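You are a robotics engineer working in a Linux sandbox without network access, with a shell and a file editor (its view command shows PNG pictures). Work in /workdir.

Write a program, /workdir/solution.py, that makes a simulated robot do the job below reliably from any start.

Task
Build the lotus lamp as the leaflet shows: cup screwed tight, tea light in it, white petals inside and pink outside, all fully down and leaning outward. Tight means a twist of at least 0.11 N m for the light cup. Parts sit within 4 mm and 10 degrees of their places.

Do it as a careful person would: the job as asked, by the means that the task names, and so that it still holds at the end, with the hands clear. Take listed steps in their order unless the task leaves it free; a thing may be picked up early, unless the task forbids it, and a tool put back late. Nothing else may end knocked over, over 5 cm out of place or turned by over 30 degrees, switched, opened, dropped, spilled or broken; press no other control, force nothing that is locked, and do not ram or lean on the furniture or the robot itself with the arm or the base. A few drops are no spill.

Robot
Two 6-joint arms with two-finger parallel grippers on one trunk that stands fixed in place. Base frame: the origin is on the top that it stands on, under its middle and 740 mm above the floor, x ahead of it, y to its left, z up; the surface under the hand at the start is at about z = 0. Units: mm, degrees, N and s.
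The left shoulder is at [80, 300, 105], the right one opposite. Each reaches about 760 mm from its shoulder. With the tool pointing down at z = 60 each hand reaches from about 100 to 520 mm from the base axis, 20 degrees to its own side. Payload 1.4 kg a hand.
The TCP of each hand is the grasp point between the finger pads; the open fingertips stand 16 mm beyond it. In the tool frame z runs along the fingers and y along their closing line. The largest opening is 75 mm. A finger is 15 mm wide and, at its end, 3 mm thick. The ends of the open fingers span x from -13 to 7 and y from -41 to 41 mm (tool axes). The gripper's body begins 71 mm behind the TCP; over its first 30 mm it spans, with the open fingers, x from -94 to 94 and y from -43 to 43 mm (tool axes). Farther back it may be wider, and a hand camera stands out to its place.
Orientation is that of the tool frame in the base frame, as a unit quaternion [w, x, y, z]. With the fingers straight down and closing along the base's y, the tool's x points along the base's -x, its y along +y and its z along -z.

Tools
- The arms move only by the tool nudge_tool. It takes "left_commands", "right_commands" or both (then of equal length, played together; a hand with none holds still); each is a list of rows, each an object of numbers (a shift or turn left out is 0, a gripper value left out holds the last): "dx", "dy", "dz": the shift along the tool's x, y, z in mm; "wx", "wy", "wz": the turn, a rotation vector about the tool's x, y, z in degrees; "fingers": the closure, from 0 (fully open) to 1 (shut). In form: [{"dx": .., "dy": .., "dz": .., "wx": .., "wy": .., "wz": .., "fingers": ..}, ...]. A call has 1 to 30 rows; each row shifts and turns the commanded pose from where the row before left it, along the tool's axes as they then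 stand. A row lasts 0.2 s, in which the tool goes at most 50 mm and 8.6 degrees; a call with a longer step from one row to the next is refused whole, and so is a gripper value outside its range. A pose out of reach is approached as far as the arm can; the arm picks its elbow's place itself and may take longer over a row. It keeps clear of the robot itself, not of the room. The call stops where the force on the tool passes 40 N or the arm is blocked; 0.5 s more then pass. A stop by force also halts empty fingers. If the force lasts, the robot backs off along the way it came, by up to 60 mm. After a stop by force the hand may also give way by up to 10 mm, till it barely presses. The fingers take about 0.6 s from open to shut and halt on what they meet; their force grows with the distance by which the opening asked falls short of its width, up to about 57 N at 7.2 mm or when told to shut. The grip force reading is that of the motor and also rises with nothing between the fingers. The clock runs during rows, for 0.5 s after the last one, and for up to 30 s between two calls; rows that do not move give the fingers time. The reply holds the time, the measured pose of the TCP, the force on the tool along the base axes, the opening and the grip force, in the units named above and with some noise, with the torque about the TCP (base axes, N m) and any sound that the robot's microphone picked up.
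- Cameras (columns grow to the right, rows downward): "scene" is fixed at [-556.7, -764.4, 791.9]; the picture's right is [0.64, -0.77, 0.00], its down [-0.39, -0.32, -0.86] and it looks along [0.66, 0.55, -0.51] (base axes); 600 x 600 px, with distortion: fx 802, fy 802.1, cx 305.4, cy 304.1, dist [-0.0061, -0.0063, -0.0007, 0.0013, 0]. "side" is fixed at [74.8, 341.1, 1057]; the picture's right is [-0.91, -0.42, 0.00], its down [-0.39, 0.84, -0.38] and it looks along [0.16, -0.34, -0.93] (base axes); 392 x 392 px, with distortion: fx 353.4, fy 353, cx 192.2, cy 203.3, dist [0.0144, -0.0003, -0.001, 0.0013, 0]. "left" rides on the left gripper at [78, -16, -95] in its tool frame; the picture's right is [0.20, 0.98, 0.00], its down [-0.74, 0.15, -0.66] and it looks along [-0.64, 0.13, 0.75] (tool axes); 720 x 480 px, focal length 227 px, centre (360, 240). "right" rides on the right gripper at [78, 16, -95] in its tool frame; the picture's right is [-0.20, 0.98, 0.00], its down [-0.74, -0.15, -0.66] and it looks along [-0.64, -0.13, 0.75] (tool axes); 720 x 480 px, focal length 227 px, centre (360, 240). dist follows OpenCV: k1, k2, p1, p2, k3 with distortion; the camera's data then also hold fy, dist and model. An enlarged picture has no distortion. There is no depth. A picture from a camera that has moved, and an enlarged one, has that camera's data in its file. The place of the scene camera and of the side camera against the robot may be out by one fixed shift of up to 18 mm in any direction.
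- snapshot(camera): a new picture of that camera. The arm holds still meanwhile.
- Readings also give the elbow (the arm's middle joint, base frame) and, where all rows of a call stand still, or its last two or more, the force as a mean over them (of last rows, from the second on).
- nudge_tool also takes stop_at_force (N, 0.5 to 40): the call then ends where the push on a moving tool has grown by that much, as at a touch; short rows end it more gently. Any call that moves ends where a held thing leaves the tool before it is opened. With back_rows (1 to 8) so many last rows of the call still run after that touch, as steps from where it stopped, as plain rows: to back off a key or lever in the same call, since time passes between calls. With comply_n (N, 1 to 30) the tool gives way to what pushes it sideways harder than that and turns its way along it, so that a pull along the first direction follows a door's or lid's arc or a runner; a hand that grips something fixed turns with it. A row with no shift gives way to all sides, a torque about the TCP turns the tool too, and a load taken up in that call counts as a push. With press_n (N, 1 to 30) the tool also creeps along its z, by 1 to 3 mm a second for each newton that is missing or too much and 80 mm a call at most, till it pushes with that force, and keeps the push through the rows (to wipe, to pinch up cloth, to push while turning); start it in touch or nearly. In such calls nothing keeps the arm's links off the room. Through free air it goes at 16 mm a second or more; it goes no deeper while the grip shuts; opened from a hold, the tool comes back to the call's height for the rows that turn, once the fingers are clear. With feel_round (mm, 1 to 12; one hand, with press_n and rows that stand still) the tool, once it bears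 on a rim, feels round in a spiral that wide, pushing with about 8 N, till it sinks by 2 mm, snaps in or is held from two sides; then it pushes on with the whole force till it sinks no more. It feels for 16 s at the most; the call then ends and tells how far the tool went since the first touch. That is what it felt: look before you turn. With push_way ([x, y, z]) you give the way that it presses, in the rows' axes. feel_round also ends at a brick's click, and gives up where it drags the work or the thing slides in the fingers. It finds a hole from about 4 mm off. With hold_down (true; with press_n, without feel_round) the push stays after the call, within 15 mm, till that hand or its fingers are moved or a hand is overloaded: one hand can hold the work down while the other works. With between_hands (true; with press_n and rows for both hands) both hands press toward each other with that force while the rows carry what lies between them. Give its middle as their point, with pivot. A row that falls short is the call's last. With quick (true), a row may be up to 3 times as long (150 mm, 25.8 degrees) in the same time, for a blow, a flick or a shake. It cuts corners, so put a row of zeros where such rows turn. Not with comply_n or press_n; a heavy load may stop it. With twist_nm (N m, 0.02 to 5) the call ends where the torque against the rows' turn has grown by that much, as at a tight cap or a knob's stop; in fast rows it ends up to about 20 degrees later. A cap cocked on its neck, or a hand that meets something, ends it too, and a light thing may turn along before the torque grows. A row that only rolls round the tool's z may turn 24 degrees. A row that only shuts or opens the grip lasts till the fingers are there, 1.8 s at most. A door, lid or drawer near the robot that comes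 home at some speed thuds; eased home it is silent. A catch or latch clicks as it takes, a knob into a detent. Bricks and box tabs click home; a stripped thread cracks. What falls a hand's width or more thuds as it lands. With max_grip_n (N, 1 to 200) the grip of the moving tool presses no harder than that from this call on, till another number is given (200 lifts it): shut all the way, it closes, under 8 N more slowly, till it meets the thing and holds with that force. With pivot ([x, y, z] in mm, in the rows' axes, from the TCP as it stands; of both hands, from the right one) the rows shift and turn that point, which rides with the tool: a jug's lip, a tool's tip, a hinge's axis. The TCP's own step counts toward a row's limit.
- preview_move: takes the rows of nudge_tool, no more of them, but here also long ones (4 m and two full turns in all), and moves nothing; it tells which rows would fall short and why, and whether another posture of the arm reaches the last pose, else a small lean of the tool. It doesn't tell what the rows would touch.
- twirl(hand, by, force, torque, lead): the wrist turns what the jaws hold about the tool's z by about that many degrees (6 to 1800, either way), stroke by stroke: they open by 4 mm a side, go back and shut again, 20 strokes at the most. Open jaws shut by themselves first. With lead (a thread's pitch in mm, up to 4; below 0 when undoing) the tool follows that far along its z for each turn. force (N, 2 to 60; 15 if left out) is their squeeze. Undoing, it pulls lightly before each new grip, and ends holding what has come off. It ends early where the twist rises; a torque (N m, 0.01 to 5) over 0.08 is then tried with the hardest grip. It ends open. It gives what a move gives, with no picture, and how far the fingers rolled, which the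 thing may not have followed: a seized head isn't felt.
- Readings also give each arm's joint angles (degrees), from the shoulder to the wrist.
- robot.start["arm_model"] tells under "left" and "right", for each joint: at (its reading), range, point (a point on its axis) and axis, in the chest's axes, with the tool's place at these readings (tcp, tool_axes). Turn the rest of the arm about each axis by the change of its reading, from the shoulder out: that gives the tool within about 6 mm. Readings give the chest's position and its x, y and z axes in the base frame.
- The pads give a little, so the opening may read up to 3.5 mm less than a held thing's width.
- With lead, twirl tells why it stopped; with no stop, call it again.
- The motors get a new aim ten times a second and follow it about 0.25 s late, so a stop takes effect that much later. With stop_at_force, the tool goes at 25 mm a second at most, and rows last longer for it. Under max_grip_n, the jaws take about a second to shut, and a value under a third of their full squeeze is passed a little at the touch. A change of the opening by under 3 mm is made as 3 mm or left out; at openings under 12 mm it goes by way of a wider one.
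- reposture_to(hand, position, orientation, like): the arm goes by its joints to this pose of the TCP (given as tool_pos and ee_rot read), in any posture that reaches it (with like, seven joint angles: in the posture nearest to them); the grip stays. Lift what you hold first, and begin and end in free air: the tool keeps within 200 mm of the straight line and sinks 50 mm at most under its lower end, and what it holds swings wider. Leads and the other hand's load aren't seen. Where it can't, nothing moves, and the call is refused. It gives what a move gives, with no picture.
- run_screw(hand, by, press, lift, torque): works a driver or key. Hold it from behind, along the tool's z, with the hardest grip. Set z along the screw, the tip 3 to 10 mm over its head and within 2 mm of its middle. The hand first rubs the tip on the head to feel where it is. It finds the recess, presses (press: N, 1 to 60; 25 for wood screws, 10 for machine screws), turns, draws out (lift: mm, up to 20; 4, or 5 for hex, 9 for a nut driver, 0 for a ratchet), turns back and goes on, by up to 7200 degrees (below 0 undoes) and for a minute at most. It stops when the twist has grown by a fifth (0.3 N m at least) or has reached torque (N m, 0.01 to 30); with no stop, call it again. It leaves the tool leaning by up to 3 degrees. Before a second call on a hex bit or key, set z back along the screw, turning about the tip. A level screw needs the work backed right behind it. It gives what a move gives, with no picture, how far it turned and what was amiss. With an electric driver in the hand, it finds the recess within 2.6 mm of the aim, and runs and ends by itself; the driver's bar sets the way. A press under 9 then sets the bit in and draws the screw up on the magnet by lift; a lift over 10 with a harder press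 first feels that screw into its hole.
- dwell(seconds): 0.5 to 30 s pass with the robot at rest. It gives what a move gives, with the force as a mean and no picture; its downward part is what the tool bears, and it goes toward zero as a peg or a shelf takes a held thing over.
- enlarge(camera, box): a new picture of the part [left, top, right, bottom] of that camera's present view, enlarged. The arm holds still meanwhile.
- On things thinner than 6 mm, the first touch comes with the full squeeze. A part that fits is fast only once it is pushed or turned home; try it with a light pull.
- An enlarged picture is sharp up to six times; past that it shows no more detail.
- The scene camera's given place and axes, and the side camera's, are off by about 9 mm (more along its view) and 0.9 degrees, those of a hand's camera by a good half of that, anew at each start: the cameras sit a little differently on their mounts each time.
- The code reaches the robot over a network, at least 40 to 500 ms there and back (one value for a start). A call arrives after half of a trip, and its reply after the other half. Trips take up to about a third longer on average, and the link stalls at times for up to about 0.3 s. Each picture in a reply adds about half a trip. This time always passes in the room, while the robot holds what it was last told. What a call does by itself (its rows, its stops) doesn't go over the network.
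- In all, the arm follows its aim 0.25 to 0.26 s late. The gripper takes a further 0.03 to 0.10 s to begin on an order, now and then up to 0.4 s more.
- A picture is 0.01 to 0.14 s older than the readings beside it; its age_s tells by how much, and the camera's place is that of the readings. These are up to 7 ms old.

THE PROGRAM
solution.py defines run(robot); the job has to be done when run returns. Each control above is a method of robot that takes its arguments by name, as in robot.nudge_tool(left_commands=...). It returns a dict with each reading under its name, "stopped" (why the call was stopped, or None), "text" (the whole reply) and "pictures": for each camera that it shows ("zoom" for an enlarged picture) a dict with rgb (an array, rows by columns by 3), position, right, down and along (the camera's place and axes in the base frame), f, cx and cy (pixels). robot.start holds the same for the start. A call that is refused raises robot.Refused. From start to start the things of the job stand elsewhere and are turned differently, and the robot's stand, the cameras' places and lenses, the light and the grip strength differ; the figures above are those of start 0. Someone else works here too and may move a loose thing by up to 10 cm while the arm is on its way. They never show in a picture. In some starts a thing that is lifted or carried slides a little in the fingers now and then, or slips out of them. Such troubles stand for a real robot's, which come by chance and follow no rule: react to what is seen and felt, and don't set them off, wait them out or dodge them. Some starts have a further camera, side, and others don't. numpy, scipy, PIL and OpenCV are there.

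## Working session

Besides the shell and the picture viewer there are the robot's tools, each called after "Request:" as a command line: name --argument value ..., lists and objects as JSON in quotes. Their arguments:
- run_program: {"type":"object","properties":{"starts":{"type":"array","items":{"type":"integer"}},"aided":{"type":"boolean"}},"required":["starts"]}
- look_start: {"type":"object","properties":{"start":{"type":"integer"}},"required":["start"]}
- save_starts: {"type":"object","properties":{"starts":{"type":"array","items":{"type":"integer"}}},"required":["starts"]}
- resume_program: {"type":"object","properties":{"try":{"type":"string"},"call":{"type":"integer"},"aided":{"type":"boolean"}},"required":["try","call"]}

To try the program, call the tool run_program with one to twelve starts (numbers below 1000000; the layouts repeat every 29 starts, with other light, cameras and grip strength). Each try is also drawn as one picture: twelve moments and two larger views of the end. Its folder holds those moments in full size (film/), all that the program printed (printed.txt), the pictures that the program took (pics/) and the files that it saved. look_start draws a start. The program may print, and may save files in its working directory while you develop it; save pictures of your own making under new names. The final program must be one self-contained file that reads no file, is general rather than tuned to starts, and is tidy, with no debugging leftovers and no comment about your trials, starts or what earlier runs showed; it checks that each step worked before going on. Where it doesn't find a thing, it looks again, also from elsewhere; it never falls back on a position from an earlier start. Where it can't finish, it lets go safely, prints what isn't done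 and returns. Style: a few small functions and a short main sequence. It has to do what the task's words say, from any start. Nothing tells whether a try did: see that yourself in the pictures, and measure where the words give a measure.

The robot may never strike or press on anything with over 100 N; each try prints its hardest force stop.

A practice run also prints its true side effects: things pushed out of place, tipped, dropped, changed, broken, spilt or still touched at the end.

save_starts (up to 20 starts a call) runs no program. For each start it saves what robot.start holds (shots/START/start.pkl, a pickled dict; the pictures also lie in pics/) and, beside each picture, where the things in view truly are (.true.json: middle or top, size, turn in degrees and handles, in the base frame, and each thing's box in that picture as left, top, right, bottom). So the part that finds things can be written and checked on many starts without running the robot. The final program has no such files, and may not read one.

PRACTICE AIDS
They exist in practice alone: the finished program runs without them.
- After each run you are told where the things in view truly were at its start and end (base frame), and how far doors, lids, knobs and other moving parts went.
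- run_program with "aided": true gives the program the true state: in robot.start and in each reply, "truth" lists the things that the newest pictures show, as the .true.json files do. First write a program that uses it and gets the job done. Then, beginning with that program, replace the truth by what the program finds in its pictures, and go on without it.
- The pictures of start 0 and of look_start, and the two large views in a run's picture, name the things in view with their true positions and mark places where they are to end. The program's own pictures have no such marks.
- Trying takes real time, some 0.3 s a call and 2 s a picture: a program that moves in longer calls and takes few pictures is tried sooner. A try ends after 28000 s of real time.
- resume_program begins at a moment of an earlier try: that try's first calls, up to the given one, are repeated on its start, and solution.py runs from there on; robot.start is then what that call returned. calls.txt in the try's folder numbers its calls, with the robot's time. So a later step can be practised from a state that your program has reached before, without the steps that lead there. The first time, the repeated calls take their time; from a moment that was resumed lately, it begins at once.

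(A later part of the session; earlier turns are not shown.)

Request:
run_program --starts '[100,101,102,103,104,105,106,107,108,109,110,111]' --aided true

```text
start 100: the program ran to its end; ended at 1108 s after 645 calls; force stops 0; side effects: lo inner1 is still touched; picture: runs/043_start100/film.png
truly, at the start (base frame, mm): lotus base middle [432.0, 93.0, 32.0], turned 3.0 degrees; lotus petal middle [239.0, 464.0, 4.0], turned 156.0 degrees; lotus petal middle [151.0, 383.0, 4.0], turned 94.0 degrees; lotus petal middle [472.0, 324.0, 4.0], turned -18.0 degrees; lotus petal middle [526.0, 411.0, 4.0], turned -132.0 degrees; lotus petal middle [252.0, 149.0, 4.0], turned 123.0 degrees; lotus petal middle [259.0, 55.0, 11.0], turned 37.0 degrees; lotus petal middle [279.0, -256.0, 11.0], turned 73.0 degrees; lotus petal middle [346.0, -247.0, 23.0], turned 5.0 degrees; lotus petal middle [137.0, -194.0, 11.0], turned 68.0 degrees; lotus petal middle [152.0, -87.0, 11.0], turned -47.0 degrees; battery tea light middle [181.0, 294.0, 23.0], turned -13.0 degrees; light cup middle [118.0, 53.0, 14.0], turned -43.0 degrees; petal rack middle [347.0, 325.0, 14.0], turned -90.0 degrees; tail feather middle [407.0, -357.0, 10.0], turned -2.0 degrees; tail feather middle [335.0, -357.0, 10.0], turned 1.0 degrees
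truly, at the end (base frame, mm): lotus base middle [433.0, 94.0, 32.0], turned 1.0 degrees; lotus petal middle [239.0, 464.0, 4.0], turned 156.0 degrees; lotus petal middle [151.0, 383.0, 4.0], turned 94.0 degrees; lotus petal middle [472.0, 324.0, 4.0], turned -18.0 degrees; lotus petal middle [526.0, 411.0, 4.0], turned -132.0 degrees; lotus petal middle [252.0, 149.0, 4.0], turned 123.0 degrees; lotus petal middle [259.0, 55.0, 11.0], turned 37.0 degrees; lotus petal middle [330.0, -55.0, 318.0], turned -92.0 degrees; lotus petal middle [461.0, 134.0, 79.0], turned -35.0 degrees; lotus petal middle [137.0, -194.0, 11.0], turned 68.0 degrees; lotus petal middle [152.0, -87.0, 11.0], turned -47.0 degrees; battery tea light middle [432.0, 94.0, 92.0], turned 16.0 degrees; light cup middle [433.0, 94.0, 67.0], turned 75.0 degrees; petal rack middle [369.0, -133.0, 14.0], turned -88.0 degrees; tail feather middle [335.0, -357.0, 10.0], turned 1.0 degrees; tail feather middle [407.0, -357.0, 10.0], turned -2.0 degrees
Trouble: the white petal slipped out of the fingers

start 101: the program ran to its end; ended at 1113 s after 636 calls; force stops 0; side effects: lo inner3 is still touched; picture: runs/043_start101/film.png
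truly, at the start (base frame, mm): lotus base middle [396.0, 13.0, 32.0], turned -97.0 degrees; lotus petal middle [295.0, 336.0, 21.0], turned -151.0 degrees; lotus petal middle [81.0, 113.0, 4.0], turned 68.0 degrees; lotus petal middle [493.0, 179.0, 4.0], turned -102.0 degrees; lotus petal middle [521.0, 256.0, 4.0], turned -148.0 degrees; lotus petal middle [394.0, 375.0, 4.0], turned 1.0 degrees; lotus petal middle [377.0, -146.0, 27.0], turned 177.0 degrees; lotus petal middle [170.0, -228.0, 11.0], turned 160.0 degrees; lotus petal middle [505.0, -139.0, 11.0], turned 35.0 degrees; lotus petal middle [189.0, -355.0, 11.0], turned -160.0 degrees; lotus petal middle [192.0, 104.0, 11.0], turned 17.0 degrees; battery tea light middle [253.0, -84.0, 23.0], turned -72.0 degrees; light cup middle [145.0, -133.0, 14.0], turned -179.0 degrees; petal rack middle [351.0, -239.0, 14.0], turned -89.0 degrees; petal rack middle [347.0, 225.0, 14.0], turned -90.0 degrees; tail feather middle [407.0, -457.0, 10.0], turned -2.0 degrees
truly, at the end (base frame, mm): lotus base middle [398.0, 14.0, 32.0], turned -100.0 degrees; lotus petal middle [295.0, 336.0, 21.0], turned -151.0 degrees; lotus petal middle [81.0, 113.0, 4.0], turned 68.0 degrees; lotus petal middle [493.0, 179.0, 4.0], turned -102.0 degrees; lotus petal middle [521.0, 256.0, 4.0], turned -148.0 degrees; lotus petal middle [394.0, 375.0, 4.0], turned 1.0 degrees; lotus petal middle [226.0, -47.0, 11.0], turned 41.0 degrees; lotus petal middle [170.0, -228.0, 11.0], turned 160.0 degrees; lotus petal middle [505.0, -139.0, 11.0], turned 35.0 degrees; lotus petal middle [430.0, -25.0, 99.0], turned -139.0 degrees; lotus petal middle [192.0, 104.0, 11.0], turned 17.0 degrees; battery tea light middle [398.0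, 14.0, 92.0], turned -45.0 degrees; light cup middle [398.0, 14.0, 67.0], turned -153.0 degrees; leaflet middle [646.0, 0.0, 133.0], turned -90.0 degrees; petal rack middle [351.0, -239.0, 14.0], turned -89.0 degrees; petal rack middle [347.0, 225.0, 14.0], turned -90.0 degrees
Trouble: the white petal cannot be seated as it is held

start 102: the program ran to its end; ended at 1086 s after 712 calls; force stops 0; side effects: none; picture: runs/043_start102/film.png
truly, at the start (base frame, mm): lotus base middle [355.0, 180.0, 32.0], turned -89.0 degrees; lotus petal middle [167.0, 354.0, 4.0], turned 74.0 degrees; lotus petal middle [143.0, 440.0, 4.0], turned 137.0 degrees; lotus petal middle [161.0, 574.0, 4.0], turned 27.0 degrees; lotus petal middle [496.0, 307.0, 4.0], turned -110.0 degrees; lotus petal middle [364.0, 599.0, 4.0], turned 107.0 degrees; lotus petal middle [380.0, -179.0, 11.0], turned -20.0 degrees; lotus petal middle [162.0, 136.0, 11.0], turned -177.0 degrees; lotus petal middle [463.0, -129.0, 11.0], turned 160.0 degrees; lotus petal middle [297.0, -179.0, 11.0], turned -177.0 degrees; lotus petal middle [181.0, -148.0, 4.0], turned 75.0 degrees; battery tea light middle [490.0, -7.0, 23.0], turned -43.0 degrees; light cup middle [209.0, 41.0, 14.0], turned -109.0 degrees; tail feather middle [407.0, -257.0, 10.0], turned -2.0 degrees; tail feather middle [335.0, -257.0, 10.0], turned 1.0 degrees; petal rack middle [353.0, 392.0, 14.0], turned -92.0 degrees
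truly, at the end (base frame, mm): lotus base middle [359.0, 181.0, 32.0], turned -92.0 degrees; lotus petal middle [167.0, 354.0, 4.0], turned 74.0 degrees; lotus petal middle [143.0, 440.0, 4.0], turned 137.0 degrees; lotus petal middle [161.0, 574.0, 4.0], turned 27.0 degrees; lotus petal middle [496.0, 307.0, 4.0], turned -110.0 degrees; lotus petal middle [364.0, 599.0, 4.0], turned 107.0 degrees; lotus petal middle [161.0, -1.0, 4.0], turned -80.0 degrees; lotus petal middle [162.0, 136.0, 11.0], turned -177.0 degrees; lotus petal middle [463.0, -129.0, 11.0], turned 160.0 degrees; lotus petal middle [297.0, -179.0, 11.0], turned -177.0 degrees; lotus petal middle [341.0, 135.0, 79.0], turned 160.0 degrees; battery tea light middle [358.0, 181.0, 92.0], turned -53.0 degrees; light cup middle [359.0, 181.0, 67.0], turned -76.0 degrees; empty peacock plaque middle [364.0, -520.0, 20.0], turned -90.0 degrees; petal rack middle [353.0, 392.0, 14.0], turned -92.0 degrees; plaque jig middle [364.0, -520.0, 9.0], turned -90.0 degrees
Trouble: the white petal cannot be seated as it is held
Trouble: the white petal cannot be seated as it is held
Not done: white petal, white petal, white petal, white petal, pink petal, pink petal, pink petal, pink petal, pink petal

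start 103: the program ran to its end; ended at 1113 s after 631 calls; force stops 0; side effects: lo inner0 is still touched; picture: runs/043_start103/film.png
truly, at the start (base frame, mm): lotus base middle [365.0, -23.0, 32.0], turned -90.0 degrees; lotus petal middle [369.0, 367.0, 20.0], turned 164.0 degrees; lotus petal middle [408.0, 160.0, 24.0], turned -19.0 degrees; lotus petal middle [277.0, 328.0, 23.0], turned -170.0 degrees; lotus petal middle [536.0, 290.0, 4.0], turned 29.0 degrees; lotus petal middle [136.0, 108.0, 4.0], turned 163.0 degrees; lotus petal middle [164.0, -221.0, 11.0], turned 104.0 degrees; lotus petal middle [442.0, -374.0, 4.0], turned 105.0 degrees; lotus petal middle [231.0, -259.0, 11.0], turned -176.0 degrees; lotus petal middle [273.0, -352.0, 11.0], turned 49.0 degrees; lotus petal middle [482.0, -199.0, 11.0], turned -179.0 degrees; battery tea light middle [165.0, 28.0, 23.0], turned 126.0 degrees; light cup middle [172.0, -88.0, 14.0], turned 164.0 degrees; petal rack middle [350.0, 251.0, 14.0], turned -89.0 degrees; petal rack middle [347.0, -225.0, 14.0], turned -90.0 degrees; tail feather middle [407.0, -457.0, 10.0], turned -2.0 degrees
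truly, at the end (base frame, mm): lotus base middle [366.0, -22.0, 32.0], turned -93.0 degrees; lotus petal middle [369.0, 367.0, 20.0], turned 164.0 degrees; lotus petal middle [341.0, 103.0, 17.0], turned 120.0 degrees; lotus petal middle [277.0, 328.0, 23.0], turned -170.0 degrees; lotus petal middle [536.0, 290.0, 4.0], turned 29.0 degrees; lotus petal middle [136.0, 108.0, 4.0], turned 163.0 degrees; lotus petal middle [342.0, -75.0, 96.0], turned 156.0 degrees; lotus petal middle [404.0, -53.0, 79.0], turned -129.0 degrees; lotus petal middle [231.0, -259.0, 11.0], turned -176.0 degrees; lotus petal middle [317.0, -20.0, 79.0], turned 87.0 degrees; lotus petal middle [352.0, 25.0, 79.0], turned 15.0 degrees; battery tea light middle [367.0, -22.0, 92.0], turned 86.0 degrees; light cup middle [366.0, -22.0, 67.0], turned -69.0 degrees; petal rack middle [347.0, -225.0, 14.0], turned -90.0 degrees; leaflet middle [629.0, -16.0, 133.0], turned -88.0 degrees; tail feather middle [262.0, -458.0, 10.0], turned 0.0 degrees

start 104: the program ran to its end; ended at 872 s after 544 calls; force stops 0; side effects: none; picture: runs/043_start104/film.png
truly, at the start (base frame, mm): lotus base middle [421.0, 110.0, 32.0], turned 85.0 degrees; lotus petal middle [181.0, 232.0, 4.0], turned -167.0 degrees; lotus petal middle [115.0, 15.0, 4.0], turned 115.0 degrees; lotus petal middle [250.0, 102.0, 4.0], turned 92.0 degrees; lotus petal middle [339.0, 449.0, 23.0], turned -162.0 degrees; lotus petal middle [425.0, 338.0, 24.0], turned 129.0 degrees; lotus petal middle [342.0, -270.0, 11.0], turned 164.0 degrees; lotus petal middle [494.0, -122.0, 4.0], turned -133.0 degrees; lotus petal middle [522.0, -228.0, 11.0], turned -177.0 degrees; lotus petal middle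 [143.0, -72.0, 11.0], turned -102.0 degrees; lotus petal middle [490.0, -35.0, 11.0], turned -113.0 degrees; battery tea light middle [140.0, -204.0, 23.0], turned -108.0 degrees; light cup middle [117.0, 140.0, 14.0], turned 138.0 degrees; tail feather middle [407.0, -357.0, 10.0], turned -2.0 degrees; petal rack middle [340.0, 365.0, 14.0], turned -90.0 degrees; tail feather middle [335.0, -360.0, 10.0], turned 3.0 degrees
truly, at the end (base frame, mm): lotus base middle [421.0, 110.0, 32.0], turned 84.0 degrees; lotus petal middle [181.0, 232.0, 4.0], turned -167.0 degrees; lotus petal middle [115.0, 15.0, 4.0], turned 115.0 degrees; lotus petal middle [250.0, 102.0, 4.0], turned 92.0 degrees; lotus petal middle [339.0, 449.0, 23.0], turned -162.0 degrees; lotus petal middle [425.0, 338.0, 24.0], turned 129.0 degrees; lotus petal middle [342.0, -270.0, 11.0], turned 164.0 degrees; lotus petal middle [294.0, 37.0, 11.0], turned -81.0 degrees; lotus petal middle [522.0, -228.0, 11.0], turned -177.0 degrees; lotus petal middle [143.0, -72.0, 11.0], turned -102.0 degrees; lotus petal middle [490.0, -35.0, 11.0], turned -113.0 degrees; battery tea light middle [421.0, 110.0, 92.0], turned -24.0 degrees; light cup middle [421.0, 110.0, 67.0], turned 24.0 degrees; tail feather middle [262.0, -358.0, 10.0], turned 0.0 degrees; tail feather middle [335.0, -360.0, 10.0], turned 3.0 degrees; petal rack middle [340.0, 365.0, 14.0], turned -90.0 degrees
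Trouble: the left arm was held up: stopped in row 5 (left hand): the held thing left the tool; the commanded pose is now the measured one
Trouble: the cup slipped out of the fingers
Trouble: the white petal cannot be seated as it is held
Not done: white petal, white petal, white petal, white petal, white petal, pink petal, pink petal, pink petal, pink petal, pink petal

start 105: the program ran to its end; ended at 1093 s after 625 calls; force stops 0; side effects: none; picture: runs/043_start105/film.png
truly, at the start (base frame, mm): lotus base middle [397.0, -1.0, 32.0], turned -87.0 degrees; lotus petal middle [175.0, 321.0, 4.0], turned -2.0 degrees; lotus petal middle [392.0, 446.0, 4.0], turned -51.0 degrees; lotus petal middle [192.0, 143.0, 4.0], turned -176.0 degrees; lotus petal middle [463.0, 327.0, 5.0], turned -169.0 degrees; lotus petal middle [432.0, 193.0, 23.0], turned 81.0 degrees; lotus petal middle [549.0, -224.0, 11.0], turned -110.0 degrees; lotus petal middle [178.0, -81.0, 11.0], turned 58.0 degrees; lotus petal middle [77.0, -92.0, 11.0], turned -7.0 degrees; lotus petal middle [502.0, -341.0, 11.0], turned 11.0 degrees; lotus petal middle [369.0, -368.0, 11.0], turned 108.0 degrees; battery tea light middle [261.0, -30.0, 23.0], turned -94.0 degrees; light cup middle [210.0, 42.0, 14.0], turned 39.0 degrees; petal rack middle [352.0, 227.0, 14.0], turned -90.0 degrees; petal rack middle [347.0, -225.0, 14.0], turned -90.0 degrees; tail feather middle [407.0, -457.0, 10.0], turned -2.0 degrees
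truly, at the end (base frame, mm): lotus base middle [399.0, 2.0, 32.0], turned -90.0 degrees; lotus petal middle [175.0, 321.0, 4.0], turned -2.0 degrees; lotus petal middle [392.0, 446.0, 4.0], turned -51.0 degrees; lotus petal middle [192.0, 143.0, 4.0], turned -176.0 degrees; lotus petal middle [463.0, 327.0, 5.0], turned -169.0 degrees; lotus petal middle [432.0, 193.0, 23.0], turned 81.0 degrees; lotus petal middle [154.0, 2.0, 11.0], turned 88.0 degrees; lotus petal middle [481.0, -50.0, 27.0], turned -117.0 degrees; lotus petal middle [77.0, -92.0, 11.0], turned -7.0 degrees; lotus petal middle [502.0, -341.0, 11.0], turned 11.0 degrees; lotus petal middle [383.0, 48.0, 79.0], turned 18.0 degrees; battery tea light middle [398.0, 2.0, 92.0], turned -65.0 degrees; light cup middle [399.0, 2.0, 67.0], turned -129.0 degrees; tail feather middle [262.0, -458.0, 10.0], turned 0.0 degrees; tail feather middle [335.0, -457.0, 10.0], turned 1.0 degrees; tail feather middle [407.0, -457.0, 10.0], turned -2.0 degrees
Trouble: the tea light cannot be seated as it is held
Trouble: the white petal cannot be seated as it is held
Not done: white petal, white petal, white petal, pink petal, pink petal, pink petal, pink petal, pink petal

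start 106: the program ran to its end; ended at 854 s after 500 calls; force stops 0; side effects: none; picture: runs/043_start106/film.png
truly, at the start (base frame, mm): lotus base middle [381.0, -1.0, 32.0], turned -94.0 degrees; lotus petal middle [169.0, 405.0, 4.0], turned 93.0 degrees; lotus petal middle [308.0, 225.0, 48.0], turned -90.0 degrees; lotus petal middle [108.0, 153.0, 4.0], turned -141.0 degrees; lotus petal middle [295.0, 394.0, 4.0], turned 70.0 degrees; lotus petal middle [483.0, 182.0, 4.0], turned 52.0 degrees; lotus petal middle [147.0, -121.0, 11.0], turned -101.0 degrees; lotus petal middle [353.0, -352.0, 11.0], turned 75.0 degrees; lotus petal middle [179.0, -299.0, 11.0], turned -143.0 degrees; lotus petal middle [475.0, -275.0, 11.0], turned 180.0 degrees; lotus petal middle [213.0, -174.0, 11.0], turned -138.0 degrees; battery tea light middle [239.0, -12.0, 23.0], turned 130.0 degrees; light cup middle [222.0, 61.0, 14.0], turned 93.0 degrees; petal rack middle [347.0, 225.0, 14.0], turned -90.0 degrees; petal rack middle [347.0, -225.0, 14.0], turned -90.0 degrees; tail feather middle [407.0, -457.0, 10.0], turned -2.0 degrees
truly, at the end (base frame, mm): lotus base middle [382.0, -4.0, 32.0], turned -94.0 degrees; lotus petal middle [169.0, 405.0, 4.0], turned 93.0 degrees; lotus petal middle [308.0, 225.0, 48.0], turned -90.0 degrees; lotus petal middle [108.0, 153.0, 4.0], turned -141.0 degrees; lotus petal middle [295.0, 394.0, 4.0], turned 70.0 degrees; lotus petal middle [483.0, 182.0, 4.0], turned 52.0 degrees; lotus petal middle [147.0, -121.0, 11.0], turned -101.0 degrees; lotus petal middle [353.0, -352.0, 11.0], turned 75.0 degrees; lotus petal middle [251.0, -39.0, 11.0], turned -128.0 degrees; lotus petal middle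 [475.0, -275.0, 11.0], turned 180.0 degrees; lotus petal middle [213.0, -174.0, 11.0], turned -138.0 degrees; battery tea light middle [381.0, -4.0, 92.0], turned -106.0 degrees; light cup middle [382.0, -4.0, 67.0], turned 110.0 degrees; tail feather middle [262.0, -458.0, 10.0], turned 0.0 degrees; tail feather middle [335.0, -457.0, 10.0], turned 1.0 degrees; tail feather middle [407.0, -457.0, 10.0], turned -2.0 degrees
Trouble: the white petal slipped out of the fingers
Trouble: the white petal cannot be seated as it is held
Not done: white petal, white petal, white petal, white petal, white petal, pink petal, pink petal, pink petal, pink petal, pink petal

start 107: the program ran to its end; ended at 1111 s after 616 calls; force stops 0; side effects: lo inner4 is still touched; picture: runs/043_start107/film.png
truly, at the start (base frame, mm): lotus base middle [411.0, 10.0, 32.0], turned -96.0 degrees; lotus petal middle [333.0, 383.0, 4.0], turned 119.0 degrees; lotus petal middle [166.0, 289.0, 4.0], turned 85.0 degrees; lotus petal middle [186.0, 68.0, 4.0], turned -110.0 degrees; lotus petal middle [216.0, 389.0, 4.0], turned 126.0 degrees; lotus petal middle [567.0, 261.0, 4.0], turned -147.0 degrees; lotus petal middle [507.0, -160.0, 11.0], turned 110.0 degrees; lotus petal middle [186.0, -358.0, 11.0], turned -164.0 degrees; lotus petal middle [390.0, -367.0, 11.0], turned 84.0 degrees; lotus petal middle [224.0, -42.0, 11.0], turned 101.0 degrees; lotus petal middle [177.0, -190.0, 11.0], turned -101.0 degrees; battery tea light middle [252.0, 72.0, 23.0], turned 44.0 degrees; light cup middle [201.0, 173.0, 14.0], turned -126.0 degrees; petal rack middle [347.0, -225.0, 14.0], turned -90.0 degrees; petal rack middle [347.0, 225.0, 14.0], turned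 -90.0 degrees; tail feather middle [407.0, -457.0, 10.0], turned -2.0 degrees
truly, at the end (base frame, mm): lotus base middle [411.0, 14.0, 32.0], turned -100.0 degrees; lotus petal middle [333.0, 383.0, 4.0], turned 119.0 degrees; lotus petal middle [166.0, 289.0, 4.0], turned 85.0 degrees; lotus petal middle [186.0, 68.0, 4.0], turned -110.0 degrees; lotus petal middle [216.0, 389.0, 4.0], turned 126.0 degrees; lotus petal middle [567.0, 261.0, 4.0], turned -147.0 degrees; lotus petal middle [507.0, -160.0, 11.0], turned 110.0 degrees; lotus petal middle [186.0, -358.0, 11.0], turned -164.0 degrees; lotus petal middle [390.0, -367.0, 11.0], turned 84.0 degrees; lotus petal middle [224.0, -42.0, 11.0], turned 101.0 degrees; lotus petal middle [444.0, -23.0, 99.0], turned -137.0 degrees; battery tea light middle [411.0, 14.0, 92.0], turned 157.0 degrees; light cup middle [411.0, 14.0, 67.0], turned 77.0 degrees; leaflet middle [643.0, -8.0, 133.0], turned -90.0 degrees; petal rack middle [347.0, -225.0, 14.0], turned -90.0 degrees; petal rack middle [347.0, 225.0, 14.0], turned -90.0 degrees
Trouble: the tea light cannot be seated as it is held

start 108: the program ran to its end; ended at 819 s after 513 calls; force stops 0; side effects: none; picture: runs/043_start108/film.png
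truly, at the start (base frame, mm): lotus base middle [392.0, 200.0, 32.0], turned -90.0 degrees; lotus petal middle [321.0, 581.0, 4.0], turned 109.0 degrees; lotus petal middle [168.0, 369.0, 4.0], turned 53.0 degrees; lotus petal middle [177.0, 486.0, 4.0], turned -139.0 degrees; lotus petal middle [614.0, 483.0, 4.0], turned -83.0 degrees; lotus petal middle [487.0, 350.0, 4.0], turned -103.0 degrees; lotus petal middle [111.0, 128.0, 11.0], turned 97.0 degrees; lotus petal middle [289.0, -152.0, 11.0], turned 92.0 degrees; lotus petal middle [548.0, -129.0, 4.0], turned -155.0 degrees; lotus petal middle [161.0, 241.0, 11.0], turned 77.0 degrees; lotus petal middle [202.0, -13.0, 11.0], turned -12.0 degrees; battery tea light middle [206.0, 159.0, 23.0], turned 180.0 degrees; light cup middle [497.0, 24.0, 14.0], turned 125.0 degrees; tail feather middle [407.0, -257.0, 10.0], turned -2.0 degrees; tail feather middle [335.0, -257.0, 10.0], turned 1.0 degrees; tail feather middle [482.0, -257.0, 10.0], turned 2.0 degrees
truly, at the end (base frame, mm): lotus base middle [392.0, 200.0, 32.0], turned -90.0 degrees; lotus petal middle [321.0, 581.0, 4.0], turned 109.0 degrees; lotus petal middle [168.0, 369.0, 4.0], turned 53.0 degrees; lotus petal middle [177.0, 486.0, 4.0], turned -139.0 degrees; lotus petal middle [614.0, 483.0, 4.0], turned -83.0 degrees; lotus petal middle [487.0, 350.0, 4.0], turned -103.0 degrees; lotus petal middle [111.0, 128.0, 11.0], turned 97.0 degrees; lotus petal middle [153.0, -138.0, 4.0], turned -61.0 degrees; lotus petal middle [548.0, -129.0, 4.0], turned -155.0 degrees; lotus petal middle [161.0, 241.0, 11.0], turned 77.0 degrees; lotus petal middle [202.0, -13.0, 11.0], turned -12.0 degrees; battery tea light middle [391.0, 200.0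, 92.0], turned -93.0 degrees; light cup middle [392.0, 200.0, 67.0], turned 160.0 degrees; empty peacock plaque middle [364.0, -520.0, 20.0], turned -90.0 degrees; petal rack middle [347.0, 425.0, 14.0], turned -90.0 degrees; plaque jig middle [364.0, -520.0, 9.0], turned -90.0 degrees
Trouble: the tea light is not where it was
Trouble: the white petal cannot be seated as it is held
Not done: white petal, white petal, white petal, white petal, white petal, pink petal, pink petal, pink petal, pink petal, pink petal

start 109: the program ran to its end; ended at 1048 s after 620 calls; force stops 0; side effects: none; picture: runs/043_start109/film.png
truly, at the start (base frame, mm): lotus base middle [403.0, -9.0, 32.0], turned -84.0 degrees; lotus petal middle [335.0, 378.0, 4.0], turned -114.0 degrees; lotus petal middle [308.0, 225.0, 48.0], turned -90.0 degrees; lotus petal middle [489.0, 184.0, 4.0], turned 10.0 degrees; lotus petal middle [548.0, 325.0, 4.0], turned -120.0 degrees; lotus petal middle [198.0, 293.0, 4.0], turned -99.0 degrees; lotus petal middle [142.0, 122.0, 11.0], turned 40.0 degrees; lotus petal middle [483.0, -222.0, 11.0], turned -3.0 degrees; lotus petal middle [84.0, -127.0, 11.0], turned -75.0 degrees; lotus petal middle [363.0, -380.0, 13.0], turned -75.0 degrees; lotus petal middle [307.0, -395.0, 13.0], turned 109.0 degrees; battery tea light middle [212.0, -3.0, 23.0], turned -30.0 degrees; light cup middle [137.0, -20.0, 14.0], turned -141.0 degrees; petal rack middle [338.0, -244.0, 14.0], turned -96.0 degrees; petal rack middle [347.0, 225.0, 14.0], turned -90.0 degrees; tail feather middle [407.0, -457.0, 10.0], turned -2.0 degrees
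truly, at the end (base frame, mm): lotus base middle [402.0, -9.0, 32.0], turned -86.0 degrees; lotus petal middle [335.0, 378.0, 4.0], turned -114.0 degrees; lotus petal middle [308.0, 225.0, 48.0], turned -90.0 degrees; lotus petal middle [489.0, 184.0, 4.0], turned 10.0 degrees; lotus petal middle [548.0, 325.0, 4.0], turned -120.0 degrees; lotus petal middle [198.0, 293.0, 4.0], turned -99.0 degrees; lotus petal middle [469.0, 54.0, 28.0], turned -47.0 degrees; lotus petal middle [483.0, -222.0, 11.0], turned -3.0 degrees; lotus petal middle [221.0, 4.0, 4.0], turned -133.0 degrees; lotus petal middle [363.0, -380.0, 13.0], turned -75.0 degrees; lotus petal middle [307.0, -395.0, 13.0], turned 109.0 degrees; battery tea light middle [402.0, -9.0, 92.0], turned -61.0 degrees; light cup middle [402.0, -9.0, 67.0], turned 143.0 degrees; tail feather middle [261.0, -459.0, 10.0], turned 3.0 degrees; tail feather middle [335.0, -457.0, 10.0], turned 1.0 degrees; tail feather middle [407.0, -457.0, 10.0], turned -2.0 degrees
Trouble: the tea light cannot be seated as it is held
Trouble: the white petal cannot be seated as it is held
Not done: white petal, white petal, white petal, white petal, pink petal, pink petal, pink petal, pink petal, pink petal

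start 110: the program ran to its end; ended at 889 s after 498 calls; force stops 0; side effects: none; picture: runs/043_start110/film.png
truly, at the start (base frame, mm): lotus base middle [395.0, 210.0, 32.0], turned -94.0 degrees; lotus petal middle [185.0, 458.0, 4.0], turned -9.0 degrees; lotus petal middle [493.0, 390.0, 4.0], turned -171.0 degrees; lotus petal middle [258.0, 315.0, 21.0], turned -2.0 degrees; lotus petal middle [495.0, 535.0, 4.0], turned 117.0 degrees; lotus petal middle [388.0, 607.0, 4.0], turned -46.0 degrees; lotus petal middle [176.0, -192.0, 11.0], turned 29.0 degrees; lotus petal middle [463.0, -92.0, 11.0], turned -178.0 degrees; lotus petal middle [500.0, 34.0, 4.0], turned -68.0 degrees; lotus petal middle [413.0, 17.0, 53.0], turned -90.0 degrees; lotus petal middle [187.0, -55.0, 11.0], turned -131.0 degrees; battery tea light middle [208.0, 218.0, 23.0], turned -57.0 degrees; light cup middle [250.0, 147.0, 14.0], turned 159.0 degrees; tail feather middle [407.0, -257.0, 10.0], turned -2.0 degrees; tail feather middle [335.0, -257.0, 10.0], turned 1.0 degrees; tail feather middle [482.0, -257.0, 10.0], turned 2.0 degrees
truly, at the end (base frame, mm): lotus base middle [396.0, 210.0, 32.0], turned -96.0 degrees; lotus petal middle [185.0, 458.0, 4.0], turned -9.0 degrees; lotus petal middle [493.0, 390.0, 4.0], turned -171.0 degrees; lotus petal middle [258.0, 315.0, 21.0], turned -2.0 degrees; lotus petal middle [495.0, 535.0, 4.0], turned 117.0 degrees; lotus petal middle [388.0, 607.0, 4.0], turned -46.0 degrees; lotus petal middle [176.0, -192.0, 11.0], turned 29.0 degrees; lotus petal middle [160.0, 72.0, 4.0], turned -46.0 degrees; lotus petal middle [187.0, -55.0, 11.0], turned -131.0 degrees; battery tea light middle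 [395.0, 211.0, 92.0], turned 15.0 degrees; light cup middle [396.0, 210.0, 67.0], turned -125.0 degrees; empty peacock plaque middle [364.0, -520.0, 20.0], turned -90.0 degrees; petal rack middle [347.0, 425.0, 14.0], turned -90.0 degrees; plaque jig middle [364.0, -520.0, 9.0], turned -90.0 degrees; tail feather middle [262.0, -258.0, 10.0], turned 0.0 degrees; tail feather middle [335.0, -257.0, 10.0], turned 1.0 degrees
Trouble: the fingers missed the white petal
Trouble: the white petal cannot be seated as it is held
Not done: white petal, white petal, white petal, white petal, white petal, pink petal, pink petal, pink petal, pink petal, pink petal

start 111: the program ran to its end; ended at 522 s after 263 calls; force stops 0; side effects: none; picture: runs/043_start111/film.png
truly, at the start (base frame, mm): lotus base middle [384.0, -96.0, 32.0], turned -93.0 degrees; lotus petal middle [314.0, 310.0, 4.0], turned -60.0 degrees; lotus petal middle [130.0, 164.0, 4.0], turned 42.0 degrees; lotus petal middle [111.0, -55.0, 4.0], turned 87.0 degrees; lotus petal middle [520.0, 249.0, 4.0], turned 56.0 degrees; lotus petal middle [499.0, 135.0, 4.0], turned -63.0 degrees; lotus petal middle [523.0, -125.0, 11.0], turned -174.0 degrees; lotus petal middle [171.0, -277.0, 11.0], turned 118.0 degrees; lotus petal middle [402.0, -474.0, 4.0], turned -88.0 degrees; lotus petal middle [507.0, -266.0, 11.0], turned -168.0 degrees; lotus petal middle [151.0, -154.0, 11.0], turned 27.0 degrees; battery tea light middle [237.0, -76.0, 23.0], turned -118.0 degrees; light cup middle [176.0, 56.0, 14.0], turned 14.0 degrees; petal rack middle [359.0, -340.0, 14.0], turned -90.0 degrees; petal rack middle [336.0, 136.0, 14.0], turned -90.0 degrees; tail feather middle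 [407.0, -557.0, 10.0], turned -2.0 degrees
truly, at the end (base frame, mm): lotus base middle [382.0, -94.0, 32.0], turned -97.0 degrees; lotus petal middle [314.0, 310.0, 4.0], turned -60.0 degrees; lotus petal middle [130.0, 164.0, 4.0], turned 42.0 degrees; lotus petal middle [111.0, -55.0, 4.0], turned 87.0 degrees; lotus petal middle [520.0, 249.0, 4.0], turned 56.0 degrees; lotus petal middle [499.0, 135.0, 4.0], turned -63.0 degrees; lotus petal middle [523.0, -125.0, 11.0], turned -174.0 degrees; lotus petal middle [171.0, -277.0, 11.0], turned 118.0 degrees; lotus petal middle [402.0, -474.0, 4.0], turned -88.0 degrees; lotus petal middle [507.0, -266.0, 11.0], turned -168.0 degrees; lotus petal middle [151.0, -154.0, 11.0], turned 27.0 degrees; battery tea light middle [158.0, 39.0, 23.0], turned -97.0 degrees; light cup middle [382.0, -94.0, 67.0], turned -48.0 degrees; tail feather middle [262.0, -558.0, 10.0], turned 0.0 degrees; tail feather middle [335.0, -557.0, 10.0], turned 1.0 degrees; long minute hand middle [179.0, 588.0, 5.0], turned -84.0 degrees
Trouble: the cup is not where it was
Trouble: the tea light cannot be seated as it is held
Not done: tea light, white petal, white petal, white petal, white petal, white petal, pink petal, pink petal, pink petal, pink petal, pink petal
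```

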